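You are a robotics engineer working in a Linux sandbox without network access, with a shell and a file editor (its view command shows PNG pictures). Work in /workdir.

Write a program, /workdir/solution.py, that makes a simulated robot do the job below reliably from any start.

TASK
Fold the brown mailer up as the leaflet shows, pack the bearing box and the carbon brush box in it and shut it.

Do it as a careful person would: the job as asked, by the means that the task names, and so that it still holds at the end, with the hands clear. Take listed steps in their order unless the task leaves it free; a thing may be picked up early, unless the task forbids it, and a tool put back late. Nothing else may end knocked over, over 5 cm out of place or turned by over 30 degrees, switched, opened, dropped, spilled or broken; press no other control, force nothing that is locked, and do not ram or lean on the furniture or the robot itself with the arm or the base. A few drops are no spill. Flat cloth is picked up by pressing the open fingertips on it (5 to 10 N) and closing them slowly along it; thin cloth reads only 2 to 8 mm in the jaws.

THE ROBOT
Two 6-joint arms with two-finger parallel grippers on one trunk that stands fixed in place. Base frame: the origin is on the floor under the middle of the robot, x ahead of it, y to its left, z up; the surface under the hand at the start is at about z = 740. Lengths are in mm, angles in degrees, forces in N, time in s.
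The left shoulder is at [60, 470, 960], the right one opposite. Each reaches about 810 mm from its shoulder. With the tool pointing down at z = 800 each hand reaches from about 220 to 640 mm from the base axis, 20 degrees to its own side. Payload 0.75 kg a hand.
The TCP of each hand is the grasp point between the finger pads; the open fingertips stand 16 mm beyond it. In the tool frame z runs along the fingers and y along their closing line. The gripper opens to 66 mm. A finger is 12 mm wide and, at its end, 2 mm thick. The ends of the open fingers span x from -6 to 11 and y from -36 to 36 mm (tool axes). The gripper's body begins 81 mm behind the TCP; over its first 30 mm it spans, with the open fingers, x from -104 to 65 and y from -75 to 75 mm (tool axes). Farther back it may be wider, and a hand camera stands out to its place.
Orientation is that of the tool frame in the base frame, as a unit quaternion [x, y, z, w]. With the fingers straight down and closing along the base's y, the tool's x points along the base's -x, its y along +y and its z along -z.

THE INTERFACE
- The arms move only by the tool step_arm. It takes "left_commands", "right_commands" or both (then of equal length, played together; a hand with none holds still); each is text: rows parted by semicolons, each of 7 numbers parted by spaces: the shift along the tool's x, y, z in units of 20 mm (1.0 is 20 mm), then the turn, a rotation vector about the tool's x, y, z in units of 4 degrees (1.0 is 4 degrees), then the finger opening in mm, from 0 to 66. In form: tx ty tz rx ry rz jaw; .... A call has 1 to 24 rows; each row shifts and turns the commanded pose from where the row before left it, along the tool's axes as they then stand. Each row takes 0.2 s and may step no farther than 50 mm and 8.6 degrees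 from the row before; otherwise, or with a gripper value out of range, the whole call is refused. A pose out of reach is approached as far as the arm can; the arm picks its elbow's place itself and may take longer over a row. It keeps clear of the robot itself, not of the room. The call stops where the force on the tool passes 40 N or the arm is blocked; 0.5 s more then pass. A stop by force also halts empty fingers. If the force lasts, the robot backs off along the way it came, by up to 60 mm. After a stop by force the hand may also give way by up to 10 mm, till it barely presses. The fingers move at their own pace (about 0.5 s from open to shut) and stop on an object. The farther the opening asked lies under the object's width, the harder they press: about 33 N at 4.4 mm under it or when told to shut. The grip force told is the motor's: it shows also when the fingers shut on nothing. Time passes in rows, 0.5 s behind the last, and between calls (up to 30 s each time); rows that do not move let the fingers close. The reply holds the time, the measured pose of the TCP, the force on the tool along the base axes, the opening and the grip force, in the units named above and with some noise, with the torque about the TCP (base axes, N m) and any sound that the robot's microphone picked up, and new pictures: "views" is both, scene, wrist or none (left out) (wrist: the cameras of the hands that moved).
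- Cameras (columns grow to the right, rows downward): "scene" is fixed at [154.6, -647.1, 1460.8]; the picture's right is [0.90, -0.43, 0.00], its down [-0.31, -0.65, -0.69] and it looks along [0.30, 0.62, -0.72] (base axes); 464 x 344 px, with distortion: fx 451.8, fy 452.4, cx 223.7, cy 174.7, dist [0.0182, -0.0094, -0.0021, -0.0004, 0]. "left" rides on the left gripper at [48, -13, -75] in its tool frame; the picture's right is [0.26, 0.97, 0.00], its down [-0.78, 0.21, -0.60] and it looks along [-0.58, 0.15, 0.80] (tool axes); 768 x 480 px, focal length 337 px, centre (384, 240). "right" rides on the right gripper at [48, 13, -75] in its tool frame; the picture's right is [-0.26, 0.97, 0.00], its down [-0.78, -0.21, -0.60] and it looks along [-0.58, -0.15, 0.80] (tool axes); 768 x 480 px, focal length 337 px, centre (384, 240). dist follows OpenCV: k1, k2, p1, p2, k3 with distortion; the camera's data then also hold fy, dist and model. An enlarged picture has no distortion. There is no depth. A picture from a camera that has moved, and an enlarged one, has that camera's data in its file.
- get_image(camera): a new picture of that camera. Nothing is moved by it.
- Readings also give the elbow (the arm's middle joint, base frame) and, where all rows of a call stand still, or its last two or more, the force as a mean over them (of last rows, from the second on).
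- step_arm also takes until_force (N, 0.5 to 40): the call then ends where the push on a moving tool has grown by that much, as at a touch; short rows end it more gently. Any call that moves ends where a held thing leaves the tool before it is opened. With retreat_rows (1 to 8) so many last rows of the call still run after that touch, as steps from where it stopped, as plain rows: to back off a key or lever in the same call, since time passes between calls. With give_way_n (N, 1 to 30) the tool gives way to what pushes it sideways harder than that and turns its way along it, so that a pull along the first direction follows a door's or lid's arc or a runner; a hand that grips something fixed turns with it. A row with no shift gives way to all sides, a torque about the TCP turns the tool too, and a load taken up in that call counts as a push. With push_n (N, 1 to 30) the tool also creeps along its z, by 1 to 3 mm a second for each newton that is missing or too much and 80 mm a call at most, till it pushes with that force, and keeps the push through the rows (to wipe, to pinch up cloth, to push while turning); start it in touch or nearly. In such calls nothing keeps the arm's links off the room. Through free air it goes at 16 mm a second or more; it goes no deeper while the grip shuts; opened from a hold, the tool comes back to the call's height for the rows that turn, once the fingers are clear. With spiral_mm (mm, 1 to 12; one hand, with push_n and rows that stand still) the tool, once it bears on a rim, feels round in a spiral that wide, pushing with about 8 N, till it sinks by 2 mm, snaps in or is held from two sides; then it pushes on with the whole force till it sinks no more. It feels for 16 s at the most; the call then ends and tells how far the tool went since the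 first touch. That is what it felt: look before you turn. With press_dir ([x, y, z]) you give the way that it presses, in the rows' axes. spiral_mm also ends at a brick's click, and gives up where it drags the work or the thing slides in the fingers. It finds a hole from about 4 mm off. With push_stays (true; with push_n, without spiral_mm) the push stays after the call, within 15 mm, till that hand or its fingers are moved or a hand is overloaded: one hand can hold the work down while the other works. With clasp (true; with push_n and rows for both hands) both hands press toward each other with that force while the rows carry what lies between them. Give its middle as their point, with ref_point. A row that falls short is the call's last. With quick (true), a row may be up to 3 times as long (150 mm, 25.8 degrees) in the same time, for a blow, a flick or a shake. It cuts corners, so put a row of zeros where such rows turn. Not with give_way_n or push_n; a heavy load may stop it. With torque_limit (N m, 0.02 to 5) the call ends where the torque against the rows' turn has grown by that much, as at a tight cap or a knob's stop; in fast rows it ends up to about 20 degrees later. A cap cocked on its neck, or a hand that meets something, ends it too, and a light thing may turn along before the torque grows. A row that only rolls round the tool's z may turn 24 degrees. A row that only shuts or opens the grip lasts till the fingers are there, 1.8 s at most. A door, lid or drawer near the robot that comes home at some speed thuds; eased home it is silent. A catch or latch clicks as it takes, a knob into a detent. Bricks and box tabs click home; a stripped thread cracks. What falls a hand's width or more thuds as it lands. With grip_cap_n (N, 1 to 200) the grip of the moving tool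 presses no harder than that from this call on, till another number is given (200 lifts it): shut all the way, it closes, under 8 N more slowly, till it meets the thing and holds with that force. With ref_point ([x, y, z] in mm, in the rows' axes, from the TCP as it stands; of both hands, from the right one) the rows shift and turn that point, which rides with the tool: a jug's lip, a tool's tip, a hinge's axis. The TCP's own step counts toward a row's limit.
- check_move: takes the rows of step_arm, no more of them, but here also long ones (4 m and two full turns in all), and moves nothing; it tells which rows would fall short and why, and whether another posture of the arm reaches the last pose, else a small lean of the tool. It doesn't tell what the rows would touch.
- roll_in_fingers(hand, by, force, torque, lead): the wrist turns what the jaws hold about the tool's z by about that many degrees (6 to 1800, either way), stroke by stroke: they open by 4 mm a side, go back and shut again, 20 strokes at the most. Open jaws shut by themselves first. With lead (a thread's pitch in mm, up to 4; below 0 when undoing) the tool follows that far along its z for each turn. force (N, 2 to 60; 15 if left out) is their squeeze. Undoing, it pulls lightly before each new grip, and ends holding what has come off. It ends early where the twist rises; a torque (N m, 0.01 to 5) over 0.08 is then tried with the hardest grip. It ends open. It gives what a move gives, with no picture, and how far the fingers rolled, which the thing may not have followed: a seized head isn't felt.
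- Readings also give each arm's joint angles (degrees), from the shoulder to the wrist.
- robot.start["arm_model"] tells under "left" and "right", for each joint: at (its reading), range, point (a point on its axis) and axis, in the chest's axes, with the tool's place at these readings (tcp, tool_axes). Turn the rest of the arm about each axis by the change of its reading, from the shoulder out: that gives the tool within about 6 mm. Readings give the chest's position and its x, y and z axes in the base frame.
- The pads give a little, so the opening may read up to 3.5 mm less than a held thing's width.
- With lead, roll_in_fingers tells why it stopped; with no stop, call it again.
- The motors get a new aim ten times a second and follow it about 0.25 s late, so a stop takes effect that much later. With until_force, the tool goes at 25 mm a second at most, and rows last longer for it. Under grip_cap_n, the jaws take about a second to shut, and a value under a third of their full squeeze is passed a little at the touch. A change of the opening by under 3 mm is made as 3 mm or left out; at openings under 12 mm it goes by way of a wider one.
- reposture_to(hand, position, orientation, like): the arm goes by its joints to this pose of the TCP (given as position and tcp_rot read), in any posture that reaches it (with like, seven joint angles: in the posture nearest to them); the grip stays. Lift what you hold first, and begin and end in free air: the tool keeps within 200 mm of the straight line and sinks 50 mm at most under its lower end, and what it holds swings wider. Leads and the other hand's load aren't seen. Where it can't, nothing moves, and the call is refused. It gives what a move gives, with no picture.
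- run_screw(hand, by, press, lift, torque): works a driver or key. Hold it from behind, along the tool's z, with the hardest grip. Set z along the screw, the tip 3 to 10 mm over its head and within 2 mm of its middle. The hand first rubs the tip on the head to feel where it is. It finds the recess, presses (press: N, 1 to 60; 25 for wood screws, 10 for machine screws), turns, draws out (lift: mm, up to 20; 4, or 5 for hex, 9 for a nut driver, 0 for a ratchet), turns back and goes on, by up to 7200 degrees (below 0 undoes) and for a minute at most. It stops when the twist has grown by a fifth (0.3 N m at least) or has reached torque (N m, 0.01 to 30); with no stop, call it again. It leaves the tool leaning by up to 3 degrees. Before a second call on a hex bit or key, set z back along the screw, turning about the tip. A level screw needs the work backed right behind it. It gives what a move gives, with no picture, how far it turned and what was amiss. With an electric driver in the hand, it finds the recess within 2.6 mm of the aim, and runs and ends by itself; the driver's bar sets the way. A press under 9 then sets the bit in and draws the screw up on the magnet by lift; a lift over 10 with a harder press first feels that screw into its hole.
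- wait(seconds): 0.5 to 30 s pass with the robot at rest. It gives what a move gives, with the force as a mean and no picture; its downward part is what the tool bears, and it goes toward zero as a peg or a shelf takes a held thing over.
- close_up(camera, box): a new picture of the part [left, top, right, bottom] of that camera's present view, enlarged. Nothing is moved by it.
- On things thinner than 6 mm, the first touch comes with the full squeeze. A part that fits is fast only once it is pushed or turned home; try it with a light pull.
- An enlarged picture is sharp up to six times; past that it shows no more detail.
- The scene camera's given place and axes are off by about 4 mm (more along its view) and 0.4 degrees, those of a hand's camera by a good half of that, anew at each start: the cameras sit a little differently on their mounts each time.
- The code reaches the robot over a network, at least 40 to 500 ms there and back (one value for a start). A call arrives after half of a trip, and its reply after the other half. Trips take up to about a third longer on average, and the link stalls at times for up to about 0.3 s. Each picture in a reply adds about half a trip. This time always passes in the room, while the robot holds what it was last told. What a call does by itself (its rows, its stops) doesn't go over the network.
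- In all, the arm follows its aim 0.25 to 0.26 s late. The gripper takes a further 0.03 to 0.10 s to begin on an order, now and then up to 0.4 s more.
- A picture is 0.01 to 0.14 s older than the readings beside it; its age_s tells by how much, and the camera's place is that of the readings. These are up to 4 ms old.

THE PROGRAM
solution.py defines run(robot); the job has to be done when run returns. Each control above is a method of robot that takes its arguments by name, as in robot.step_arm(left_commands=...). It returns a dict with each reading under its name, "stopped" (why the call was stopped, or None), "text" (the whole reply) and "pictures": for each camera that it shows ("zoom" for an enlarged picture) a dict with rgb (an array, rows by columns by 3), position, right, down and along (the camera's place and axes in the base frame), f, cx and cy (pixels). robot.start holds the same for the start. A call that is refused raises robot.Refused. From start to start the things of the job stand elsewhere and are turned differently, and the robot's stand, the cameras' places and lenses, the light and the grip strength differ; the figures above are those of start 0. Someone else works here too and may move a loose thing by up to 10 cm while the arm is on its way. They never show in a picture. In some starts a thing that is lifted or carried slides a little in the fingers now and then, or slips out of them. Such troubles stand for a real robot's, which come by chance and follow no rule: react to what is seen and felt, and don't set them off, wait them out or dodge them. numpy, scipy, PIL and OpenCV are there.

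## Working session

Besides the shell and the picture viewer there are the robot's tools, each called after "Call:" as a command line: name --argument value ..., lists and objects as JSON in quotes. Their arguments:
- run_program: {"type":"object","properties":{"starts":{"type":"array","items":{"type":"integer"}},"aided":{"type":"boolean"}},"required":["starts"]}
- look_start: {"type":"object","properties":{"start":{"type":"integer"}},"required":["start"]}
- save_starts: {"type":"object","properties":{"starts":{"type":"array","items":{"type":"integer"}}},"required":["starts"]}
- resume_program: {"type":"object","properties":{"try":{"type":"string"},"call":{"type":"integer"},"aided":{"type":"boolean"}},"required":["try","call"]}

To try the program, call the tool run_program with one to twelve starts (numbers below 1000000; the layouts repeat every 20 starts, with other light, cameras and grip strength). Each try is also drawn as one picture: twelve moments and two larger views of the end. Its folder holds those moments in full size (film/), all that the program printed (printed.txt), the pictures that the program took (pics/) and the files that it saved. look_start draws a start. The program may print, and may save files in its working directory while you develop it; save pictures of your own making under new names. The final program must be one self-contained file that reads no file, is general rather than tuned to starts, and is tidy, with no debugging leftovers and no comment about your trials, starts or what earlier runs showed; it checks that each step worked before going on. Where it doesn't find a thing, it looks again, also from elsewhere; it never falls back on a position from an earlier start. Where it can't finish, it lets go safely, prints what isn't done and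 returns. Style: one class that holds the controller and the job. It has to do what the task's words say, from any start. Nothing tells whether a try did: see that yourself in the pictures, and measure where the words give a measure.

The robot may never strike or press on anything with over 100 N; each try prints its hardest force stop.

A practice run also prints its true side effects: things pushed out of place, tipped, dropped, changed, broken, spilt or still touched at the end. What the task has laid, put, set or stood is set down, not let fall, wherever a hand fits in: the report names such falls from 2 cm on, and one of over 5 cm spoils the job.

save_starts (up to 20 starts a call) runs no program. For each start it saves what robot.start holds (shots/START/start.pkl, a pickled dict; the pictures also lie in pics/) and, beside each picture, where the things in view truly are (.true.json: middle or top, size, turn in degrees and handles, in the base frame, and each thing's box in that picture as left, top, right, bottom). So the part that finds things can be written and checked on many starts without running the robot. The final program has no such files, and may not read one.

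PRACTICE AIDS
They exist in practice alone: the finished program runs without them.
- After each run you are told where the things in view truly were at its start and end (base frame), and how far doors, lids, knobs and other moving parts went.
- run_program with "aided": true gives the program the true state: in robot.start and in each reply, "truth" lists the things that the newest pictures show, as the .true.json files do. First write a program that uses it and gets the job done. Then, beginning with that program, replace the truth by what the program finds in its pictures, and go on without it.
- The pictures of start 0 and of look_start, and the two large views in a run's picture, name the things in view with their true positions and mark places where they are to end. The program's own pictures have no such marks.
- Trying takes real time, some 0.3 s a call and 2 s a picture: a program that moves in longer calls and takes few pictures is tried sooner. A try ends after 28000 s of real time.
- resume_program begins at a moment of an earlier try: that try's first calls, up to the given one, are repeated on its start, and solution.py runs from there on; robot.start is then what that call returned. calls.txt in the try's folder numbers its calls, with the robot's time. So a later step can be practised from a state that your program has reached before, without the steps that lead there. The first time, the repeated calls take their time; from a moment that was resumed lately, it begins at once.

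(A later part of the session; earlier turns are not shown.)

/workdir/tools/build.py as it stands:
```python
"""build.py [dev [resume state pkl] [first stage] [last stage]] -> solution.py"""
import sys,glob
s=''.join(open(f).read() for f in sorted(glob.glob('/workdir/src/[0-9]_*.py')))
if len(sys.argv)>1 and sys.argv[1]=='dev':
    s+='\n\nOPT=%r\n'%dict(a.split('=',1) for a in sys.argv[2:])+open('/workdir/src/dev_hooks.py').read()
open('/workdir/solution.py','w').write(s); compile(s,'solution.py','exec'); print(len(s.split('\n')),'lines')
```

```bash
cd /workdir && cat src/5_job.py
```

```text
    # ---------------------------------------------------------------- working the card

    def hold(self, hand, x, y, azimuth, tilt, roll=0, weight=25, z=None):
        """Holds the mailer down with the shut fingertips."""
        down = self.point(hand, vec(x, y, z or BOARD + 5 * cos_sin(tilt)[1]), azimuth, tilt, roll)
        way = [above(down, 50, 70), above(down, 12), down]
        self.travel(hand, way)
        self.move(hand, way[:2], grip_cap_n=200)
        self.check_unmoved(hand)
        self.settle(hand)
        self.move(hand, [down], 4)
        for _ in range(3):
            self.bear(hand, down, weight)
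            if abs(self.reply[hand + "_force"][2] - weight) < 3:
                break

    def start_crease(self, sites, out, length, end, squeeze, weight, drag):
        """Lifts a flat panel: one fingertip presses inside its crease, the other pinches its edge, and the hand rolls.

        A site is a hand and a point of the edge, which lies by length from the crease in the direction out."""
        def pose(hand, edge, facing, angle, shift=0, up=0, push=0):
            c, s = cos_sin(angle)
            line, x = (64 + length * (c - 1)) * out + (length * s - BOARD) * EZ, np.cross(out, EZ)
            return self.at(hand, edge + (shift - 64) * out + (BOARD + up - min(0, length * s)) * EZ, np.cross(line, x),
                           facing * x, np.linalg.norm(line), -out, -push * EZ)

        def course(*way):
            return [pose(*way, 0, 5, 110)] + [pose(*way, angle) for angle in np.linspace(0, end, 7)]

        def cap(angle):
            return max(8, squeeze * (1, 1.2, 0.8)[self.tries % 3] * np.interp(angle, (2, 10, 22, 34), (0.7, 1, 1, 0.5)))

        def short():
            return apply(self.aimed(hand) - self.tool(hand), TIP) @ inward

        way = self.best_way([(*site, facing) for site in sites for facing in (1, -1)], course)
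        hand, roll = way[0], partial(pose, *way)
        inward = -self.box[:3, :3] @ (out * (SIDE[hand], 1, 1))
        self.travel(hand, course(*way))
        self.move(hand, [roll(-2, 5, 40), roll(-2, 5, 6)], grip_cap_n=cap(0))
        self.check_unmoved(hand)
        self.settle(hand)
        self.move(hand, [roll(-2, 5, 0, 4), roll(-2, -3, 0, 4)], 2)
        shift = -3 - max(0, short())
        self.move(hand, [roll(-2, shift, 0, 4)], 2)
        shift = min(-2, shift + short())
        self.move(hand, [roll(0, shift, 0, 4)], 2)
        self.bear(hand, roll(1, shift), weight)
        self.bear(hand, (roll(1.3, shift)[0], 55.5), weight, drag * inward, stay=2)
        play, pinch = roll(1.3)[1] - self.grip(hand), min(55.5, self.grip(hand) - 9)
        for angle in range(6, end + 1, 4):
            T, jaw, _ = roll(angle, shift)
            if (play > 8 or not self.bear(hand, (T, pinch), weight, drag * inward, gripping=True, grip_cap_n=cap(angle))
                    or jaw - play - self.grip(hand) > 4.5):
                break
        else:
            self.call("wait", seconds=3)
        here = self.aimed(hand), min(66, self.reply[hand + "_grip_width"] + 4), -8 * EZ
        self.move(hand, [here], stay=1, grip_cap_n=200)
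        self.move(hand, [above(here, 8)], 5)
        self.move(hand, [roll(angle, 0, 40)], 15)
        self.move(hand, [roll(angle / 2, 0, 110)], 15)

    def start_back(self):
        """Starts the crease of the back wall by one of its ears."""
        self.start_crease([(hand, vec(x, 108.3, 0)) for hand, x in product(HANDS, (102, -102))], EY, 52, 46, 17, 27, 4)

    def start_front(self):
        self.start_crease([(hand, vec(x, -111.4, 0)) for hand, x in product(HANDS, (60, -60))], -EY, 55, 46, 12, 26, 6)

    def start_side(self, hand):
        self.start_crease([(hand, vec(207.4, 0, 0))], EX, 56, 54, 8, 25, 2)

    def drag(self):
        """Pinches the strip of floor between two slots and slides the blank toward its site, as far as one hand can."""
        def pose(hand, side, wrist, x=0, z=1.5, jaw=25, push=2, part=0):
            T, jaw, force = self.at(hand, vec(86.5 * side - 4.7 * wrist + x, 0, z + 2.4), lean(90 - 90 * wrist, 27), wrist * EX,
                                    jaw, force=-push * EZ)
            return blend(self.box, self.site, part) @ inverse(self.box) @ T, jaw, force

        def course(hand, *grasp):
            path = [pose(hand, *grasp, 0, 90, 54)] + [pose(hand, *grasp, part=part) for part in np.linspace(0, 1, 11)]
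            while path and (self.strain(hand, path) > 0 or self.posture(hand, path) is None):
                path.pop()
            return path

        way, path = max((((hand, side, wrist), course(hand, side, wrist)) for wrist, side, hand in product((1, -1), (1, -1), HANDS)),
                        key=lambda found: len(found[1]))
        if len(path) < 3:
            raise Failed("no hand can slide the blank")
        hand, grasp = way[0], partial(pose, *way)
        self.travel(hand, path)
        self.move(hand, [grasp(0, z, 54, 0) for z in (30, 8)])
        self.check_unmoved(hand)
        self.settle(hand)
        self.move(hand, [grasp(0, 3, 54, 0)] + [grasp(x, 1.5, 54, 6) for x in (0, -5, 5, 0)], 3)
        self.move(hand, [grasp(push=6)], stay=4, grip_cap_n=16)
        if self.grip(hand) > 30:
            self.move(hand, path[1:], 8, gripping=True)
            self.box = on_bench(*place_of(self.aimed(hand) @ inverse(path[1][0]) @ self.box))
        here = self.aimed(hand), 50, -3 * EZ
        self.move(hand, [here], stay=2, grip_cap_n=200)
        self.move(hand, [above(here, 10)], 3)
        self.move(hand, [above(here, 80)])

    def shift(self):
        """Takes the mailer by its front wall, coming in under the tuck flap, and slides it to its site."""
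        def pose(hand, part, y=0, z=35, jaw=0):
            T, jaw, force = self.at(hand, vec(27, y - 56.5, z), lean(0, 5), EX, jaw)
            return blend(self.box, self.site, part) @ inverse(self.box) @ T, jaw, force

        def entry(hand):
            return [pose(hand, 0, y, z, 64) for y, z in ((-35, 110), (-22, 70), (-18, 46), (0, 35))]

        def course(hand):
            return entry(hand) + [pose(hand, part) for part in np.linspace(0, 1, 6)]

        hand, = self.best_way([(hand,) for hand in HANDS], course)
        self.travel(hand, course(hand))
        self.move(hand, entry(hand)[:2], 15)
        self.check_unmoved(hand)
        self.move(hand, entry(hand)[2:], 10)
        self.settle(hand)
        self.move(hand, [pose(hand, 0)], stay=5, grip_cap_n=16)
        self.move(hand, course(hand)[4:], 8)
        self.settle(hand)
        self.box = self.site
        self.move(hand, entry(hand)[-1:], stay=2, grip_cap_n=200)
        self.move(hand, entry(hand)[::-1], 12)

    def front_wall(self, hand):
        """Scoops the front wall up with one of the open fingers and bends it far over, so that it springs back upright."""
        def pose(angle, reach, tilt, jaw, push=0):
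            c, s = cos_sin(angle)
            z = turn(EY * np.interp(angle, (45, 120), (0, 18))) @ turn(EX * tilt) @ -EZ
            return self.at(hand, vec(60, -56.5 - reach * c - 1.5 * s, 1.5 + reach * s - 1.5 * c), z, EX, jaw, -EY, push * vec(0, s, c))

        keys = [(2, 62, 23, 66, 0), (2, 47, 25, 66, 0), (22, 45, 28, 66, 3), (45, 44, 28, 60, 4), (90, 42, 20, 40, 5),
                (120, 44, 15, 30, 6), (138, 46, 10, 20, 6), (149.5 + 3 * self.tries, 46, 8, 20, 12)]
        way = [pose(60, 110, 15, 66), pose(20, 68, 20, 66), pose(*keys[0])]
        if self.seen["front"] > 55:
            keys = keys_from(keys, self.seen["front"] - 25)
            way = [above(pose(*keys[0]), up) for up in (70, 0)]
        self.hold(OTHER[hand], 55, 15, 20, 42)
        self.travel(hand, way + [pose(*key) for key in keys])
        self.move(hand, way, 12)
        self.sweep(hand, pose, keys, 6)
        self.press(hand, pose(*keys[-1]), 26)
        self.call("wait", seconds=6)
        self.sweep(hand, pose, [keys[-1], (140, 46, 10, 20, 5), (110, 44, 18, 30, 2), (78, 46, 22, 30, 0), (80, 110, 15, 30, 0)])
        self.withdraw(OTHER[hand])
        self.angles.update({"front": 88, "left front ear": -25, "right front ear": -25})

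    def behind_lid(self, hand, angle, reach, x, azimuth, tilt, roll=0, forward=0, down=0):
        """Waypoint of the fingertips on the outside of the back wall and the lid, when these stand at that angle."""
        c, s = cos_sin(angle)
        return self.point(hand, vec(x, 56.5 + reach * c + 3.5 * s, 1.5 + reach * s - 3.5 * c), azimuth, tilt, roll,
                          vec(0, -forward, -down))

    def lift_lid(self, hand):
        """Reaches under the lid from the side and sets it upright, while the other hand holds the floor."""
        pose = partial(self.behind_lid, hand)
        keys = [(5, 115, 165, 10, 50, 0, 0, 0), *UNDER_LID, (88, 70, 45, 35, 76, -10, 0, 0), (60, 85, 62, 27, 80, -25, 0, 0),
                (37, 100, 88, 22, 75, 0, 0, 0), (36, 110, 170, 22, 72, 0, 0, 0)]
        way = [pose(40, 150, 190, 10, 50), pose(*keys[0])]
        self.hold(OTHER[hand], 30, -17, -15, 28, roll=190)
        self.travel(hand, way + [pose(*key) for key in keys])
        self.move(hand, way, 15)
        self.sweep(hand, pose, keys)
        self.withdraw(OTHER[hand])
        self.angles["back"] = 45

    def back_wall(self, hand):
        """Bends the back wall far over the floor, while the other hand holds a side flap."""
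        pose = partial(self.behind_lid, hand)
        keys = keys_from([*UNDER_LID, (100, 70, 46, 38, 70, 0, 3, 3), (122, 60, 34, 38, 58, 0, 3, 4), (137, 52, 26, 32, 48, 0, 3, 6),
                          (152 + 3 * self.tries, 47, 24, 20, 38, 0, 1, 12)], np.clip(self.seen["back"] - 14, 5, 70))
        way = [pose(*keys[0][:2], x, *keys[0][3:6]) for x in (170, keys[0][2])]
        self.hold(OTHER[hand], 115, -12, -8, 49, weight=32)
        self.travel(hand, way + [pose(*key) for key in keys])
        self.move(hand, way, 15)
        self.sweep(hand, pose, keys)
        self.press(hand, pose(*keys[-1]), 18)
        self.call("wait", seconds=6)
        self.sweep(hand, pose, [keys[-1], (140, 50, 35, 28, 45, 0, 0, 4), (110, 55, 45, 36, 60, 0, 0, 0), (70, 60, 60, 32, 70, 0, 0, 0)])
        self.move(hand, [pose(65, 65, 200, 25, 55)])
        self.withdraw(OTHER[hand])
        self.angles.update({"back": 86, "left back ear": -15, "right back ear": -15})

    def pinch_flap(self, hand, name, root, keys):
        """Pushes a flap of an upright wall round with one finger and pinches it against the wall, which the other finger backs."""
        side, name = np.sign(root[1]), f"{hand} {name}"

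        def pose(angle, reach, height, azimuth, tilt, clear):
            c, s = cos_sin(angle)
            tip = vec(*root, height) + reach * vec(c, -side * s, 0) + 2 * vec(s, side * c, 0)
            return self.at(hand, tip, lean(azimuth, tilt), heading(azimuth, 90), np.clip(58 + clear - side * tip[1], 0, 66), -side * EY)

        way = [above((pose(*keys[0])[0], 0), up, back) for up, back in ((40, 60), (0, 0))]
        self.travel(hand, way + [pose(*key) for key in keys])
        self.move(hand, way, 15)
        self.sweep(hand, pose, keys)
        self.call("wait", seconds=4)
        T, jaw, _ = pose(*keys[-1])
        out = T[:3, 1] * np.sign(T[:3, 1] @ self.box[:3, 1] * side)
        self.move(hand, [(frame(p=out * (jaw - width) / 2) @ T, width, NO_FORCE) for width in np.linspace(jaw, 64, 7)[1:]])
        wide = frame(p=out * (jaw - 58) / 2) @ T, 66
        self.move(hand, [above(wide, 0, back) for back in (0, 85)], 12)
        self.angles[name] = 88

    def ears(self, hand):
        """Turns in those of the two ears on the hand's side that still stand out."""
        back, front = (self.seen[f"{hand} {name} ear"] for name in ("back", "front"))
        self.hold(OTHER[hand], 30, -25, -13, 20, roll=194)
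        if back < 55:
            self.pinch_flap(hand, "back ear", (90, 56.5), [(min(-52, back - 32), 46, 27, -18, 52, 4), (30, 44, 28, -14, 48, 6), (90, 38, 36, -10, 51, 16),
                                                           (105, 35, 38, -8, 55, 16), (120, 32, 39, -5, 60, 3), (152, 31, 39, -3, 65, -2)])
        if front < 55:
            self.pinch_flap(hand, "front ear", (90, -56.5), [(min(-50, front - 32), 46, 28, 0, 20, 4), (30, 44, 28, 0, 22, 6), (90, 38, 30, 0, 22, 14),
                                                             (105, 36, 31, 0, 21, 14), (120, 34, 32, 0, 20, 3), (152, 33, 32, 0, 20, -2)])
        self.withdraw(OTHER[hand])

    def side_wall(self, hand):
        """Scoops a side flap up with the outer finger, rolls it over the ears with the inner one and pinches it shut."""
        def pose(finger, outer, top, inner, reach, gap, depth, tilt, roll, jaw, push=0):
            T, z = fold({"right outer": outer, "right top": top, "right inner": inner})["right inner"], lean(0, tilt)
            return self.at(hand, apply(T, [155.1 + reach, -11, -gap]) + depth * z, z, turn(-EZ * roll) @ EY, jaw, finger * EX, push * T[:3, 2])

        def pinch(x, tilt, jaw, push):
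            return self.at(hand, vec(x, -11, 15), lean(0, tilt), EY, jaw, force=-push * EZ)

        lift = [(1, 0, 0, 24, 60, 0, 17, 15, 15, 66), (1, 0, 0, 24, 52, 0, 14, 15, 15, 66), (1, 12, 8, 34, 52, 0, 14, 12, 12, 60),
                (1, 35, 14, 42, 38, 0, 0, 12, 8, 40), (1, 65, 14, 44, 38, 0, 0, 12, 4, 26), (1, 92, 14, 44, 38, 0, 0, 12, 4, 26)]
        change = [lift[-2], (1, 38, 2, 25, 38, 4, 0, 12, 8, 40), (1, 38, 2, 25, 38, 4, -40, 12, 8, 40)]
        behind = [(-1, 35, 2, 25, 38, 14, depth, 12, 8, 66) for depth in (-45, 0)]
        over = [(-1, 35, 2, 25, 7, 14, 0, 12, 8, 66, 0), (-1, 60, 3, 30, 2, 3, 0, 12, 4, 66, 0), (-1, 90, 6, 34, 2, 0.5, 0, 12, 0, 66, 2),
                (-1, 90, 18, 46, 6, 0, 0, 12, 0, 66, 9), (-1, 90, 35, 48, 11.5, -1, 0, 12, 0, 66, 13), (-1, 90, 60, 46, 18, -1, 0, 12, 0, 66, 10),
                (-1, 90, 85, 44, 25, -1, 0, 12, 0, 66, 7), (-1, 90, 92, 44, 32, 0, 0, 12, 0, 66, 5),
                (-1, 90, 90, 50, 42, 0, 0, 8, 0, 48, 4), (-1, 90, 90, 72, 44, 0, 0, -2, 0, 26, 3)]
        flat, clicks = self.seen[hand + " outer"] < 35, self.clicks
        way = [pose(*key) for key in ([(1, 0, 0, 24, 64, 0, -60, 15, 15, 66), lift[0]] if flat else behind)]
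        self.hold(OTHER[hand], 28, -25, -13, 20, roll=194)
        self.travel(hand, way + [pose(*key) for key in lift + over])
        self.move(hand, way, 15)
        if flat:
            self.sweep(hand, pose, lift)
            self.move(hand, [pose(*key) for key in change + behind], 15)
        self.move(hand, [pose(*over[0])], 15)
        self.sweep(hand, pose, over[:3], 6)
        self.settle(hand)
        self.sweep(hand, pose, over[2:-1], 6)
        self.move(OTHER[hand], [(self.aimed(OTHER[hand]), 0, -15 * EZ)])
        self.sweep(hand, pose, over[-2:], 6)
        self.sweep(hand, pinch, [(85, -2, 20, 0), (86, -2, 3, 0)])
        for _ in range(3):
            self.sweep(hand, pinch, [(86, -2, 3, 0), (89, 10, 3, -2), (90, -4, 3, 10)])
            if self.clicks >= clicks + 2:
< truncated lines 258-277 >
...ngles.update({hand + " top": 90, hand + " inner": 90})

    def hold_goods(self, hand):
        """Holds the mailer down by the small box on the hand's own side."""
        self.hold(hand, 33, 0, -90, 25, roll=181, z=21.5)

    def tuck(self):
        """Takes the tuck flap loosely between the fingers, from the side, and turns it about its crease."""
        def pose(angle, lead, x, jaw):
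            T = fold({"back": 89, "tuck": angle})["tuck"]
            return self.at("right", apply(T, [x, 250, 1.5]), -EX, turn(EX * lead) @ T[:3, :3] @ -EY, jaw)

        start, end = self.seen["tuck"], 115 + 4 * self.tries
        keys = [(start, 0, 140, 40), (start, 0, 58, 40), (start, 0, 58, 7), (start + 10, 20, 58, 7), (80, 24, 58, 7), (end, 24, 58, 7)]
        self.hold_goods("left")
        self.travel("right", [pose(*key) for key in keys])
        self.sweep("right", pose, keys)
        self.call("wait", seconds=3)
        self.sweep("right", pose, [keys[-1], (62, 5, 58, 7), (58, 0, 58, 28), (58, 0, 140, 28)])
        self.withdraw("left")
        self.angles["tuck"] = 57

    def wing(self, hand):
        """Starts the crease of a wing by turning it between the fingers, as the lid would yield to a push; then pinches it round."""
        def pose(angle, reach, jaw):
            c, s = cos_sin(angle)
            return self.at(hand, vec(82 + reach * c, 58 - reach * s, 112), lean(-angle, 70), heading(-angle, 90), jaw)

        start = self.seen[hand + " wing"]
        keys = [(start, 72, 40), (start, 13, 40), (start, 13, 6), (53, 13, 6), (22, 13, 6), (18, 13, 34), (18, 72, 34)]
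        self.hold_goods(OTHER[hand])
        if abs(start) < 15:
            self.travel(hand, [pose(*key) for key in keys])
            self.sweep(hand, pose, keys)
        self.pinch_flap(hand, "wing", (82, 56.5), [(min(start, 0) - 25, 36, 103, 0, 70, 4), (30, 36, 103, 0, 70, 4), (90, 35, 104, 0, 70, 8),
                                                   (105, 33, 105, 0, 70, 8), (120, 31, 106, 0, 70, 3), (150, 30, 106, 0, 70, -2)])
        self.withdraw(OTHER[hand])

    def shut(self):
        """One finger leads the lid down while the other bends the tuck flap in behind the front wall."""
        def pose(lid, behind, tilt, jaw, gap=0, back=0, down=0):
            T = fold({"back": 89, "lid": lid})["lid"]
            z = turn(EX * tilt) @ lean(0, np.interp(lid, (0, 54), (28, 15)))
            return self.at("right", apply(T, [5, 221.1 - behind, -gap]), z, EX, jaw, EY, vec(0, back, -down))

        keys = keys_from([(0, 12, 10, 34, 46, 0, 0), (25, 26, 4, 34, 31, -2, 0), (50, 34, 0, 34, 22, -1, 1), (55, 11, 2, 34, 1, 0, 2),
                          (56, 17, 16, 34, 0, 2, 2), (56, 22, 27, 29, 0, 5, 2), (65, 22, 34, 29, 0, 5, 2), (73, 22, 39, 29, 0, 5, 3),
                          (76, 22, 22, 52, 0, 0, 4), (84, 24, 5, 56, 0, 0, 5), (92, 25, 0, 56, 0, 0, 7)], np.clip(self.seen["lid"] - 5, 0, 45))
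        way = [above(pose(*keys[0]), up) for up in (70, 0)]
        self.hold("left", 88, 0, 0, 45, roll=-90, weight=13, z=59)
        self.travel("right", way + [pose(*key) for key in keys])
        self.move("right", way, 15)
        self.site = None  # Under the lid, the front wall can't be taken any more to slide the mailer.
        self.sweep("right", pose, keys, 6)
        self.withdraw("left")
        self.call("wait", seconds=3)
        self.sweep("right", pose, [keys[-1], (92, 25, 0, 56, 15, 0, 0), (92, 25, 0, 56, 90, 0, 0)])
        self.angles.update({"lid": 90, "tuck": 88})

    # ---------------------------------------------------------------- the small boxes

    def fetch(self, name):
        """Hooks the fingertips behind a small box that lies too far off to be grasped, and draws it nearer."""
        (shape, hand, _), place = GOODS[name], self.goods[name]
        home = (self.model[hand]["points"][0] - place[:3, 3]) * (1, 1, 0)
        if self.is_inside(place) or np.linalg.norm(home) < 520:
            raise Failed(f"no hand can take the {name}")
        way = unit(home)
        far, R = (shape["corners"][:, 1:] @ place[:3, :3].T @ way).min(), aim(-1.1 * way - EZ, way)
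        path = [(frame(R, place[:3, 3] + (far + along) * way + up * EZ - R @ TIP), 24, NO_FORCE)
                for along, up in ((20, 100), (-20, 35), (-20, 10), (65, 10), (57, 16), (65, 100))]
        self.travel(hand, path)
        self.move(hand, path[1:2], 15)
        self.settle(hand)
        self.goods[name] = None
        self.move(hand, path[2:], 8)

    def carry(self, name, target):
        """Takes a small box by its sides and sets it down at the target."""
        def pose(place, up, jaw=0, ahead=0):
            return place @ frame(R, vec(0, ahead, 6 + up) - R @ TIP), jaw, NO_FORCE

        def turns():
            return [self.goods[name] @ frame(turn(EZ * yaw)) for yaw in range(0, 360, 90 if width == length else 180)]

        def course(hand, start):
            return [pose(start, 100, wide, -35) if inside else pose(start, 115, 66, (28, 0, 50)[self.tries % 3]), pose(start, 0)]

        def set_down(place):
            self.move(hand, [pose(place, -1)], 8, stay=1)
            self.move(hand, [pose(place, 0, width + 7)], stay=2, grip_cap_n=200)
            self.move(hand, [pose(place, 65, width + 7), pose(place, 110, width + 7, -40)], 12)
            self.goods[name] = place

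        if self.goods.get(name) is None:
            self.find(name)
        shape, inside = GOODS[name][0], self.is_inside(self.goods[name])
        width, length, _ = shape["size"]
        R, wide = aim(lean(-90, 12), EY), min(66, width + (11 if inside else 20))
        delivery = [pose(target, 85, ahead=-30), pose(target, 0)]
        hands = [hand for hand in HANDS if self.strain(hand, delivery) < 40 and self.posture(hand, delivery) is not None]
        try:
            hand, start = self.best_way(list(product(hands, turns())), course)
        except Failed:
            return self.fetch(name)
        self.travel(hand, course(hand, start))
        if not inside:
            self.goods[name] = spot(shape, self.picture(hand), 0, start)
            if self.goods[name] is None or not any(near(start, place, 25, 20) for place in turns()):
                raise Failed(f"the {name} is no longer where it was")
        start = min(turns(), key=lambda place: np.linalg.norm(place[:3, :3] - start[:3, :3]))
        self.move(hand, [pose(start, 70, wide), pose(start, 30, wide)])
        self.settle(hand)
        self.move(hand, [pose(start, 0, wide)], 8)
        self.goods[name] = None
        self.move(hand, [pose(start, 0)], stay=5, grip_cap_n=20)
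        self.move(hand, [pose(start, 65), pose(start, 85, ahead=-30 * inside)], 15, gripping=True)
        if abs(self.grip(hand) - width) > 5:
            raise Failed(f"the {name} isn't in the fingers")
        self.travel(hand, delivery)
        self.move(hand, [pose(target, 65)], gripping=True)
        if abs(self.grip(hand) - width) > 5:
            raise Failed(f"the {name} has slipped out")
        try:
            self.check_unmoved(hand)
        except Failed:
            self.travel(hand, [pose(start, 85), pose(start, 0)])
            set_down(start)
            raise
        self.settle(hand)
        set_down(target)

    def choose_sites(self):
        """Chooses the hand that lifts the lid, where the bench is barer, and where the mailer stands for each part of the job."""
        self.bench = [*self.views.values(), *filter(None, [self.look_down(hand, *place) for hand in HANDS for place in ((540, 330), (430, 220))])]
        zone = np.array(list(product(range(450, 600, 10), range(200, 380, 10), [TABLE])))
        card = apply(self.box, surface(self.angles))

        def clutter(hand):
            points = zone * (1, -SIDE[hand], 1)
            return cluttered(self.bench, points[np.linalg.norm((points[:, None] - card)[..., :2], axis=2).min(1) > 30])

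        self.lead = min(HANDS, key=clutter)
        s = -SIDE[self.lead]
        self.sites = dict(creases=on_bench(351, 10 * s, -90), walls=on_bench(388, 30 * s, 12 * s - 90), box=on_bench(385, 5 * s - 5, -88))

    def make_room(self, name):
        """Moves a small box to bare bench nearby if it lies where the blank or a hand is to go."""
        shape, hand, _ = GOODS[name]
        card, stops = surface(self.angles), [self.box, *self.sites.values()]
        reach = list(product(np.arange(120, 290, 20) * SIDE[self.lead], range(115, 240, 20), [0]))
        swept = np.concatenate([apply(blend(a, b, part), card[card[:, 2] < 35]) for a, b in zip(stops, stops[1:]) for part in np.linspace(0, 1, 6)]
                               + [apply(self.sites["walls"], reach)])

        def clearance(place, points=swept):
            return (np.abs(apply(inverse(place), points)[:, :2]) - shape["size"][:2] / 2).max(1)

        def merit(place):
            foot = apply(place, np.array(list(product(np.linspace(-0.7, 0.7, 7), np.linspace(-0.7, 0.7, 7), [0]))) * shape["size"])
            return (min(clearance(place).min(), 32) - 80 * cluttered(self.bench, foot[clearance(self.goods[name], foot) > 12])
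                    - 0.03 * np.linalg.norm(place[:3, 3] - self.goods[name][:3, 3]))

        self.find(name)
        places = [on_bench(x, -y * SIDE[hand], -90) for x in range(290, 551, 10) for y in range(160, 401, 10) if np.hypot(x - 100, y - 470) < 530]
        best = max(places, key=merit)
        if clearance(self.goods[name]).min() > 16 or merit(best) < merit(self.goods[name]) + 4:
            return self.cleared.add(name)
        self.carry(name, best)

    def berth(self, name):
        return self.box @ frame(p=(*GOODS[name][2], BOARD))

    def is_packed(self, name):
        """Whether the small box is seen to lie in its place, clear of where the lid's flaps go."""
        shape, own, _ = GOODS[name]
        if self.goods[name] is not None and self.goods[name][2, 3] > TABLE + 1:
            self.goods[name] = spot(shape, self.views[OTHER[own]], BOARD, self.berth(name))
        if self.goods[name] is None:
            self.endure(partial(self.find, name))
        if not self.is_inside(self.goods[name]):
            return False
        x, y, _ = apply(inverse(self.box) @ self.goods[name], shape["corners"][:, 1:]).T
        return np.abs(x).max() < 77 and y.min() > -49 and near(self.berth(name), self.goods[name], (11, 16, 9), 181)

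    # ---------------------------------------------------------------- the job

    def back_off(self):
        """Lets go and draws both hands back."""
        for hand in sorted(set(HANDS) - set(self.parked), key=lambda hand: -self.force[hand][2]):
            with suppress(Failed):
                if self.reply[hand + "_grip_width"] > 2:
                    self.move(hand, [(self.tool(hand), 66, NO_FORCE)], stay=3, grip_cap_n=200)
                if self.tool(hand)[2, 3] < 960:
                    self.withdraw(hand)

    def endure(self, action):
        """Runs the action, and backs off if it fails; tells if it ran through."""
        try:
            action()
            return True
        except (Failed, self.robot.Refused) as trouble:
            print("Trouble:", trouble)
            self.back_off()
            return False

    def attempt(self, action, worked=()):
        self.endure(action)
        if self.calibrated and not any(self.endure(partial(self.look, worked)) for _ in range(2)):
            raise Failed("the mailer is lost from sight")

    def achieve(self, what, done, action, worked=(), tries=4):
        """Does the action, with the mailer at its site, till a look shows that it is done."""
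        for self.tries in range(tries):
            if done():
                return
            for _ in range(5):
                if self.site is not None and not near(self.site, self.box, (16, 9, 9), 4):
                    self.attempt(self.shift if self.angles["front"] > 60 and not self.rocked else self.drag)
            self.attempt(action, worked)
        if not done():
            raise Failed(f"{what} didn't work")

    def bend(self, least, action, tries=4):
        """Does the action till these creases are bent by at least so much."""
        self.achieve("bending the " + " and the ".join(least), lambda: all(least[name] <= self.angles[name] < 120 for name in least),
                     action, least, tries)

    def prepare(self):
        self.achieve("calibrating the arms", lambda: self.calibrated, self.calibrate)
        self.achieve("looking over the bench", lambda: self.sites, self.choose_sites)
        for name in GOODS:
            self.achieve(f"moving the {name} aside", lambda: name in self.cleared, partial(self.make_room, name), tries=7)
        self.site = self.sites["creases"]
        self.bend({"back": 10}, self.start_back, 12)
        for hand in HANDS:
            self.bend({hand + " inner": 14}, partial(self.start_side, hand), 12)

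    def raise_walls(self):
        self.site = self.sites["walls"]
        self.bend({"front": 11}, self.start_front, 12)
        self.bend({"front": 84}, partial(self.front_wall, OTHER[self.lead]))
        self.bend({"back": 30}, partial(self.lift_lid, self.lead))
        self.bend({"back": 84}, partial(self.back_wall, self.lead))

    def turn_ears_in(self):
        self.site = self.sites["box"]
        for hand in HANDS:
            ears = hand + " front ear", hand + " back ear"
            self.bend(dict.fromkeys(ears, 55), partial(self.ears, hand))
            for angles in self.angles, self.seen:
                angles.update(dict.fromkeys(ears, 88))

    def roll_sides(self):
        for hand in HANDS:
            clicks = self.clicks
            self.bend({hand + " outer": 78, hand + " top": 50, hand + " inner": 50}, partial(self.side_wall, hand))
            self.achieve(f"locking the {hand} side wall", lambda: hand in self.pressed and self.clicks >= clicks + 2, partial(self.lock_side, hand))

    def pack(self):
        for name in GOODS:
            self.achieve(f"packing the {name}", partial(self.is_packed, name), lambda: self.carry(name, self.berth(name)), tries=8)

    def close(self):
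        self.bend({"tuck": 52}, self.tuck)
        for hand in reversed(HANDS):
            self.bend({hand + " wing": 65}, partial(self.wing, hand))
        self.bend({"lid": 80, "tuck": 70}, self.shut)

    def run(self):
        stages = {"starting the creases": self.prepare, "raising the front and back walls": self.raise_walls,
                  "turning the ears in": self.turn_ears_in, "rolling the side walls over": self.roll_sides,
                  "packing the two boxes": self.pack, "shutting the lid": self.close}
        for what in list(stages):
            try:
                stages[what]()
            except Failed as trouble:
                self.back_off()
                print(f"Stopped, as {trouble}. Not done: {', '.join(stages)}.")
                return
            del stages[what]
        print("The mailer is folded, packed and shut.")


def run(robot):
    MailerPacker(robot).run()
```

```bash
cd /workdir && python3 tools/build.py dev peek=wing && cat src/dev_hooks.py
```

```text
1576 lines
import os, pickle, time
NAMES = {'front wall': 'front', 'back wall': 'back', 'lid': 'lid', 'tuck flap': 'tuck'}
for s_ in HANDS:
    NAMES.update({s_ + ' ' + a: s_ + ' ' + b for a, b in (('front ear', 'front ear'), ('back ear', 'back ear'), ('outer wall', 'outer'), ('wall top', 'top'), ('inner wall', 'inner'), ('lid wing', 'wing'))})
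NAMES = {'brown mailer ' + k: v for k, v in NAMES.items()}
def short(n): return ''.join(w[0] for w in n.split()) if ' ' in n else n[0].upper()
def fmt(v, n=0): return '(' + ','.join(f'{x:.{n}f}' for x in v) + ')'
def note(*a):
    with open('dev.txt', 'a') as f: _print(*a, file=f)
_print = print
def print(*a):
    note('PRINT', *a); _print(*a)
class Dev(MailerPacker):
    worked = None; ncall = 0; W = np.eye(4); stage = ''; op = ''; depth = 0
    def call(s, name, **a):
        try: r = super().call(name, **a)
        except s.robot.Refused as e: note('REFUSED', name, fmt(a.get('like', [])), e); raise
        s.ncall += 1
        for t in r.get('truth') or []:
            if r.get('pictures'): s.truth[t['name']] = dict(t, call=s.ncall)
        if 'out of reach' in r.get('text', ''): note('  ', s.ncall, r['text'][r['text'].index('out of reach'):][:200].split('\n')[0])
        if r.get('heard') or r.get('stopped'): note('  ', s.ncall, r.get('heard') or '', r.get('stopped') or '')
        with open('log.pkl', 'ab') as f:
            pickle.dump(dict(n=s.ncall, name=name, op=s.op, args=a, reply={k: v for k, v in r.items() if k not in ('pictures', 'text', 'truth')}, box=s.box, goal=dict(s.goal), force=dict(s.force),
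                             tool={h: s.tool(h) for h in HANDS}, aimed={h: s.aimed(h) for h in HANDS}, jaw=dict(s.jaw)), f)
        return r
    def save(s, rgb, kind, **meta):
        os.makedirs('my', exist_ok=True); f = f'my/{s.ncall:04d}_{kind}'
        cv2.imwrite(f + '.jpg', np.ascontiguousarray(np.asarray(rgb)[:, :, ::-1]).astype(np.uint8), [cv2.IMWRITE_JPEG_QUALITY, 97, cv2.IMWRITE_JPEG_SAMPLING_FACTOR, cv2.IMWRITE_JPEG_SAMPLING_FACTOR_444])
        pickle.dump(dict(meta, box=s.box, angles=dict(s.angles), seen=dict(s.seen), truth=dict(s.truth), W=s.W, op=s.op, n=s.ncall, worked=s.worked, parked=list(s.parked), goods=dict(s.goods)), open(f + '.pkl', 'wb'))
    def picture(s, hand):
        v = super().picture(hand); s.save(v['rgb'], hand, view={k: x for k, x in v.items() if k != 'rgb'}, q=s.joints(hand), errors=s.errors[hand], tool=s.tool(hand)); return v
    def true_place(s, name='brown mailer'):
        t = s.truth[name]; return s.W @ on_bench(*t['centre'][:2], t['yaw'])
    def peek(s, tag=''):
        c = s.scene; v = dict(c, eye=frame(square(np.array([c['right'], c['down'], c['along']]).T), c['position'])); P = apply(s.box, (0, 20, 50)); u = project(v, P); w = 230 * c['f'] / np.linalg.norm(P - v['eye'][:3, 3])
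        r = s.call('close_up', camera='scene', box=[int(x) for x in (max(0, u[0] - w), max(0, u[1] - w * .75), min(464, u[0] + w), min(344, u[1] + w * .75))])
        s.save(r['pictures']['zoom']['rgb'], 'zoom')
        if s.truth:
            B = inverse(s.box); t = s.truth['brown mailer']
            note('   peek', s.ncall, tag, ' '.join(f"{short(v)}{s.truth[k]['now']:.0f}" for k, v in NAMES.items() if s.truth.get(k, {}).get('call') == s.ncall), 'box', fmt(np.array(place_of(B @ s.true_place()))), 'tilt', t['tilt'],
                 *[f"{h[0]}F{fmt(B[:3, :3] @ s.reply[h + '_force'])} w{s.reply[h + '_grip_width']:.0f} err{fmt(B[:3, :3] @ apply(s.tool(h) - s.aimed(h), TIP))}" for h in HANDS if h not in s.parked])
    def sweep(s, hand, pose, keys, step=10):
        if s.op not in OPT.get('peek', '').split(','): return super().sweep(hand, pose, keys, step)
        for a, b in zip(keys, keys[1:]): super().sweep(hand, pose, [a, b], step); s.peek(fmt(b[:5]))
    def calibrate(s):
        super().calibrate()
        if s.truth: s.W = np.eye(4); s.W = s.box @ inverse(s.true_place())
        note('  errors', fmt(s.errors['left'], 1), fmt(s.errors['right'], 1), 'W', fmt(place_of(s.W), 1))
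    def look(s, worked=()):
        n0 = s.ncall; expected = dict(s.angles); trouble = None
        s.worked = list(worked)
        try: super().look(worked)
        except Failed as e:
            if not OPT.get('truth'): raise
            note('  LOOK FAILED'); s.survey(); s.box = s.true_place()
        s.worked = None
        text = f'  look {s.ncall} t{s.reply["time_s"]:.0f} ' + fmt(place_of(s.box)) + (' off' + fmt(place_of(inverse(s.true_place()) @ s.box), 1) if s.truth else '')
        text += ' ROCKED' * s.rocked
        for k, v in NAMES.items():
            t = s.truth.get(k); fresh = t and t['call'] > n0
            if v in worked or (fresh and abs(t['now'] - s.angles[v]) > 4) or (not fresh and abs(expected[v] - s.angles[v]) > 4): text += f" {short(v)}{s.angles[v]:.0f}" + (f"/{t['now']:.0f}" if fresh else '/?')
        note(text)
    def spot_note(s, name):
        if s.goods.get(name) is not None and name in s.truth:
            d = np.array(place_of(inverse(s.true_place(name)) @ s.goods[name])); d[2] = (d[2] + 45) % 90 - 45
            note('  ', name, fmt(place_of(s.goods[name])), 'off', fmt(d, 1), 'age', s.ncall - s.truth[name]['call'])
    def find(s, name): super().find(name); s.spot_note(name)
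    def is_packed(s, name):
        ok = super().is_packed(name)
        note('   packed?', name, ok, 'truly', fmt(place_of(inverse(s.box) @ s.true_place(name)), 1) if name in s.truth else ''); s.spot_note(name); return ok
    def choose_sites(s): super().choose_sites(); note('   lead', s.lead)
    def attempt(s, action, worked=()):
        s.op = getattr(action, 'func', action).__name__
        d = {k: v for k, v in s.__dict__.items() if k not in ('robot', 'views', 'bench')}; d['reply'] = {k: v for k, v in s.reply.items() if k != 'pictures'}
        os.makedirs('state', exist_ok=True); pickle.dump(d, open(f'state/{s.ncall}.pkl', 'wb'))
        note(f'[{s.ncall}]', s.op, *[a for a in getattr(action, 'args', ()) if isinstance(a, str)], *[short(w) for w in worked], f'try{s.tries}')
        super().attempt(action, worked)
STAGES = ['prepare', 'raise_walls', 'turn_ears_in', 'roll_sides', 'pack', 'close']
def staged(name):
    def f(s):
        if s.stage and STAGES.index(name) < STAGES.index(s.stage): return
        if STAGES.index(name) > STAGES.index(OPT.get('last', 'close')): raise Failed('dev stop')
        s.stage = name; getattr(MailerPacker, name)(s)
    return f
for n_ in STAGES: setattr(Dev, n_, staged(n_))
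def run(robot):
    t = time.process_time()
    if OPT.get('resume'):
        folder, n = next(r.split('/') for r in OPT['resume'].split(',') if r.split('/')[0].split('_')[1] == os.getcwd().split('_')[-1])
        s = Dev.__new__(Dev); s.__dict__.update(pickle.load(open(f'/workdir/runs/{folder}/state/{n}.pkl', 'rb')))
        s.robot = robot; s.reply.update(robot.start); s.bench = []
        for k, v in MailerPacker(type('R', (), dict(start=pickle.load(open('/workdir/shots/17/start.pkl', 'rb'))))).__dict__.items(): s.__dict__.setdefault(k, v)
        s.survey()
    else:
        s = Dev(robot); s.truth = {t['name']: dict(t, call=0) for t in robot.start.get('truth', [])}; s.scene = {k: v for k, v in robot.start['pictures']['scene'].items() if k != 'rgb'}
    try:
        exec(OPT.get('do', 's.run()'))
    except Exception:
        import traceback; print(traceback.format_exc()[-900:])
    note('cpu', round(time.process_time() - t), 'time', s.reply['time_s'], 'calls', s.ncall)
```

Call:
run_program --starts '[103,105,108,111,102,106,79,80,81,82,83,84]' --aided true

```text
start 103: the program ran to its end; ended at 1523 s after 946 calls; force stops 0; side effects: none; picture: runs/091_start103/film.png
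truly, at the start (base frame, mm): brown mailer middle [400.0, -139.0, 741.0], turned -92.0 degrees; bearing box middle [515.0, 159.0, 749.0], turned -105.0 degrees; brown mailer inside top [404.0, -139.0, 743.0], turned -92.0 degrees; carbon brush box middle [510.0, -423.0, 748.0], turned -62.0 degrees; brown mailer left inner wall middle [407.0, 43.0, 741.0], turned to 0.0 degrees (shut 90.0, open 0.0); brown mailer right wall top middle [394.0, -291.0, 741.0], turned to 0.0 degrees (shut 90.0, open 0.0); brown mailer left wall top middle [405.0, 13.0, 741.0], turned to 0.0 degrees (shut 90.0, open 0.0); brown mailer right outer wall middle [395.0, -260.0, 741.0], turned to -0.0 degrees (shut 90.0, open 0.0); brown mailer right inner wall middle [393.0, -321.0, 741.0], turned to 0.0 degrees (shut 90.0, open 0.0); brown mailer left front ear middle [321.0, -21.0, 741.0], turned to -0.0 degrees (shut 90.0, open 0.0); brown mailer right front ear middle [313.0, -250.0, 741.0], turned to -0.0 degrees (shut 90.0, open 0.0); brown mailer left outer wall middle [404.0, -18.0, 741.0], turned to -0.0 degrees (shut 90.0, open 0.0); brown mailer right back ear middle [478.0, -257.0, 741.0], turned to 0.0 degrees (shut 90.0, open 0.0); brown mailer left back ear middle [487.0, -27.0, 741.0], turned to 0.0 degrees (shut 90.0, open 0.0); brown mailer front wall middle [316.0, -136.0, 741.0], turned to 0.0 degrees (shut 90.0, open 0.0); brown mailer back wall middle [484.0, -142.0, 741.0], turned to -0.0 degrees (shut 90.0, open 0.0)
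truly, at the end (base frame, mm): brown mailer middle [379.0, -13.0, 741.0], turned -86.0 degrees; bearing box middle [374.0, 19.0, 752.0], turned -86.0 degrees; carbon brush box middle [382.0, -49.0, 751.0], turned 5.0 degrees; brown mailer left wall top middle [373.0, 77.0, 796.0], turned to 93.2 degrees (shut 90.0, open 0.0); brown mailer right wall top middle [385.0, -103.0, 796.0], turned to 90.8 degrees (shut 90.0, open 0.0); brown mailer left outer wall middle [373.0, 80.0, 769.0], turned to 89.5 degrees (shut 90.0, open 0.0); brown mailer left lid wing middle [374.0, 69.0, 774.0], turned to 88.9 degrees (shut 90.0, open 0.0); brown mailer right outer wall middle [385.0, -106.0, 769.0], turned to 89.5 degrees (shut 90.0, open 0.0); brown mailer left inner wall middle [373.0, 73.0, 769.0], turned to 86.1 degrees (shut 90.0, open 0.0); brown mailer right lid wing middle [385.0, -95.0, 774.0], turned to 88.9 degrees (shut 90.0, open 0.0); brown mailer right inner wall middle [385.0, -99.0, 769.0], turned to 88.5 degrees (shut 90.0, open 0.0); brown mailer left back ear middle [404.0, 79.0, 767.0], turned to 89.5 degrees (shut 90.0, open 0.0); folded work shorts middle [462.0, 388.0, 764.0], turned -89.0 degrees; brown mailer lid middle [379.0, -13.0, 794.0], turned to 91.5 degrees (shut 90.0, open 0.0); folded work shorts middle [452.0, 383.0, 748.0], turned -91.0 degrees; brown mailer front wall middle [322.0, -17.0, 769.0], turned to 89.3 degrees (shut 90.0, open 0.0)
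truly, parts that move: brown mailer left inner wall turns from 90 (shut) to 0 (open) degrees: 0 at the start, 0 to 108.5 on the way, 86.1 at the end; brown mailer right wall top turns from 90 (shut) to 0 (open) degrees: 0 at the start, 0 to 98.2 on the way, 90.8 at the end; brown mailer left wall top turns from 90 (shut) to 0 (open) degrees: 0 at the start, 0 to 98 on the way, 93.2 at the end; brown mailer right outer wall turns from 90 (shut) to 0 (open) degrees: -0 at the start, -4 to 90.6 on the way, 89.5 at the end; brown mailer right inner wall turns from 90 (shut) to 0 (open) degrees: 0 at the start, 0 to 109.8 on the way, 88.5 at the end; brown mailer left front ear turns from 90 (shut) to 0 (open) degrees: -0 at the start, -37.8 to 158.2 on the way, 89.5 at the end; brown mailer right front ear turns from 90 (shut) to 0 (open) degrees: -0 at the start, -37.8 to 156.8 on the way, 89.5 at the end; brown mailer left outer wall turns from 90 (shut) to 0 (open) degrees: -0 at the start, -6.3 to 90.6 on the way, 89.5 at the end
The mailer is folded, packed and shut.

start 105: the program ran to its end; ended at 1807 s after 1211 calls; force stops 0; side effects: none; picture: runs/091_start105/film.png
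truly, at the start (base frame, mm): brown mailer middle [391.0, -27.0, 741.0], turned -36.0 degrees; bearing box middle [456.0, 246.0, 749.0], turned 41.0 degrees; brown mailer inside top [394.0, -23.0, 743.0], turned -36.0 degrees; carbon brush box middle [425.0, -269.0, 748.0], turned 4.0 degrees; brown mailer left back ear middle [347.0, 107.0, 741.0], turned to 0.0 degrees (shut 90.0, open 0.0); brown mailer left outer wall middle [293.0, 44.0, 741.0], turned to -0.0 degrees (shut 90.0, open 0.0); brown mailer left wall top middle [268.0, 62.0, 741.0], turned to 0.0 degrees (shut 90.0, open 0.0); brown mailer left inner wall middle [244.0, 80.0, 741.0], turned to 0.0 degrees (shut 90.0, open 0.0); brown mailer left lid wing middle [406.0, 169.0, 741.0], turned to 0.0 degrees (shut 90.0, open 0.0); brown mailer back wall middle [441.0, 42.0, 741.0], turned to -0.0 degrees (shut 90.0, open 0.0); brown mailer left front ear middle [250.0, -27.0, 741.0], turned to -0.0 degrees (shut 90.0, open 0.0); brown mailer lid middle [489.0, 109.0, 741.0], turned to -0.0 degrees (shut 90.0, open 0.0); brown mailer front wall middle [343.0, -95.0, 741.0], turned to 0.0 degrees (shut 90.0, open 0.0); brown mailer right front ear middle [436.0, -161.0, 741.0], turned to -0.0 degrees (shut 90.0, open 0.0); brown mailer tuck flap middle [535.0, 172.0, 741.0], turned to -0.0 degrees (shut 90.0, open 0.0); brown mailer right back ear middle [533.0, -26.0, 741.0], turned to 0.0 degrees (shut 90.0, open 0.0)
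truly, at the end (base frame, mm): brown mailer middle [376.0, -7.0, 741.0], turned -88.0 degrees; bearing box middle [374.0, 28.0, 752.0], turned 91.0 degrees; brown mailer inside top [380.0, -7.0, 743.0], turned -88.0 degrees; carbon brush box middle [380.0, -44.0, 751.0], turned -178.0 degrees; brown mailer left wall top middle [373.0, 84.0, 797.0], turned to 90.3 degrees (shut 90.0, open 0.0); brown mailer right wall top middle [379.0, -97.0, 796.0], turned to 93.0 degrees (shut 90.0, open 0.0); brown mailer left outer wall middle [373.0, 87.0, 769.0], turned to 89.5 degrees (shut 90.0, open 0.0); brown mailer right outer wall middle [379.0, -100.0, 769.0], turned to 89.5 degrees (shut 90.0, open 0.0); brown mailer left lid wing middle [374.0, 76.0, 774.0], turned to 88.9 degrees (shut 90.0, open 0.0); brown mailer right lid wing middle [379.0, -89.0, 774.0], turned to 88.9 degrees (shut 90.0, open 0.0); brown mailer left inner wall middle [373.0, 80.0, 769.0], turned to 89.0 degrees (shut 90.0, open 0.0); brown mailer right inner wall middle [379.0, -93.0, 769.0], turned to 86.2 degrees (shut 90.0, open 0.0); green plug middle [348.0, -468.0, 770.0], turned -90.0 degrees; black plug middle [310.0, -468.0, 770.0], turned -90.0 degrees; brown plug middle [386.0, -468.0, 770.0], turned -90.0 degrees; blue plug middle [424.0, -468.0, 770.0], turned -90.0 degrees
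truly, parts that move: brown mailer left back ear turns from 90 (shut) to 0 (open) degrees: 0 at the start, -34.5 to 155.6 on the way, 89.5 at the end; brown mailer left outer wall turns from 90 (shut) to 0 (open) degrees: -0 at the start, -0.2 to 90.5 on the way, 89.5 at the end; brown mailer left wall top turns from 90 (shut) to 0 (open) degrees: 0 at the start, 0 to 97.8 on the way, 90.3 at the end; brown mailer left inner wall turns from 90 (shut) to 0 (open) degrees: 0 at the start, 0 to 108.3 on the way, 89 at the end; brown mailer left lid wing turns from 90 (shut) to 0 (open) degrees: 0 at the start, 0 to 152.9 on the way, 88.9 at the end; brown mailer back wall turns from 90 (shut) to 0 (open) degrees: -0 at the start, -0 to 150.1 on the way, 90.1 at the end; brown mailer left front ear turns from 90 (shut) to 0 (open) degrees: -0 at the start, -61.2 to 157.8 on the way, 89.5 at the end; brown mailer lid turns from 90 (shut) to 0 (open) degrees: -0 at the start, -2.3 to 91.3 on the way, 91.3 at the end
Trouble: the bearing box isn't in the fingers
The mailer is folded, packed and shut.

start 108: the program ran to its end; ended at 1758 s after 923 calls; force stops 0; side effects: none; picture: runs/091_start108/film.png
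truly, at the start (base frame, mm): brown mailer middle [344.0, 108.0, 741.0], turned -94.0 degrees; bearing box middle [465.0, 312.0, 749.0], turned 37.0 degrees; brown mailer inside top [348.0, 108.0, 743.0], turned -94.0 degrees; carbon brush box middle [395.0, -195.0, 748.0], turned 63.0 degrees; brown mailer right inner wall middle [332.0, -74.0, 741.0], turned to 0.0 degrees (shut 90.0, open 0.0); brown mailer right wall top middle [334.0, -43.0, 741.0], turned to 0.0 degrees (shut 90.0, open 0.0); brown mailer right outer wall middle [336.0, -13.0, 741.0], turned to -0.0 degrees (shut 90.0, open 0.0); brown mailer right back ear middle [419.0, -12.0, 741.0], turned to 0.0 degrees (shut 90.0, open 0.0); brown mailer right front ear middle [254.0, -1.0, 741.0], turned to -0.0 degrees (shut 90.0, open 0.0); brown mailer right lid wing middle [504.0, -5.0, 741.0], turned to 0.0 degrees (shut 90.0, open 0.0); brown mailer back wall middle [428.0, 102.0, 741.0], turned to -0.0 degrees (shut 90.0, open 0.0); brown mailer front wall middle [260.0, 114.0, 741.0], turned to 0.0 degrees (shut 90.0, open 0.0); brown mailer left inner wall middle [356.0, 290.0, 741.0], turned to 0.0 degrees (shut 90.0, open 0.0); brown mailer left wall top middle [354.0, 260.0, 741.0], turned to 0.0 degrees (shut 90.0, open 0.0); brown mailer left back ear middle [434.0, 217.0, 741.0], turned to 0.0 degrees (shut 90.0, open 0.0); brown mailer left outer wall middle [352.0, 229.0, 741.0], turned to -0.0 degrees (shut 90.0, open 0.0)
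truly, at the end (base frame, mm): green plug middle [348.0, -368.0, 770.0], turned -90.0 degrees; black plug middle [310.0, -368.0, 770.0], turned -90.0 degrees; brown mailer left wall top middle [377.0, 95.0, 797.0], turned to 90.3 degrees (shut 90.0, open 0.0); brown plug middle [386.0, -368.0, 770.0], turned -90.0 degrees; brown mailer right wall top middle [390.0, -85.0, 797.0], turned to 87.8 degrees (shut 90.0, open 0.0); blue plug middle [424.0, -368.0, 770.0], turned -90.0 degrees; brown mailer left outer wall middle [377.0, 99.0, 769.0], turned to 89.5 degrees (shut 90.0, open 0.0); brown mailer left lid wing middle [378.0, 88.0, 774.0], turned to 88.9 degrees (shut 90.0, open 0.0); brown mailer right outer wall middle [390.0, -88.0, 769.0], turned to 89.5 degrees (shut 90.0, open 0.0); brown mailer left inner wall middle [378.0, 92.0, 769.0], turned to 88.9 degrees (shut 90.0, open 0.0); brown mailer right lid wing middle [389.0, -76.0, 774.0], turned to 90.2 degrees (shut 90.0, open 0.0); brown mailer right inner wall middle [389.0, -81.0, 770.0], turned to 91.5 degrees (shut 90.0, open 0.0); brown mailer lid middle [384.0, 6.0, 794.0], turned to 91.4 degrees (shut 90.0, open 0.0); brown mailer front wall middle [327.0, 2.0, 769.0], turned to 89.3 degrees (shut 90.0, open 0.0); brown mailer tuck flap middle [330.0, 2.0, 768.0], turned to 88.1 degrees (shut 90.0, open 0.0); brown mailer back wall middle [439.0, 9.0, 769.0], turned to 91.0 degrees (shut 90.0, open 0.0)
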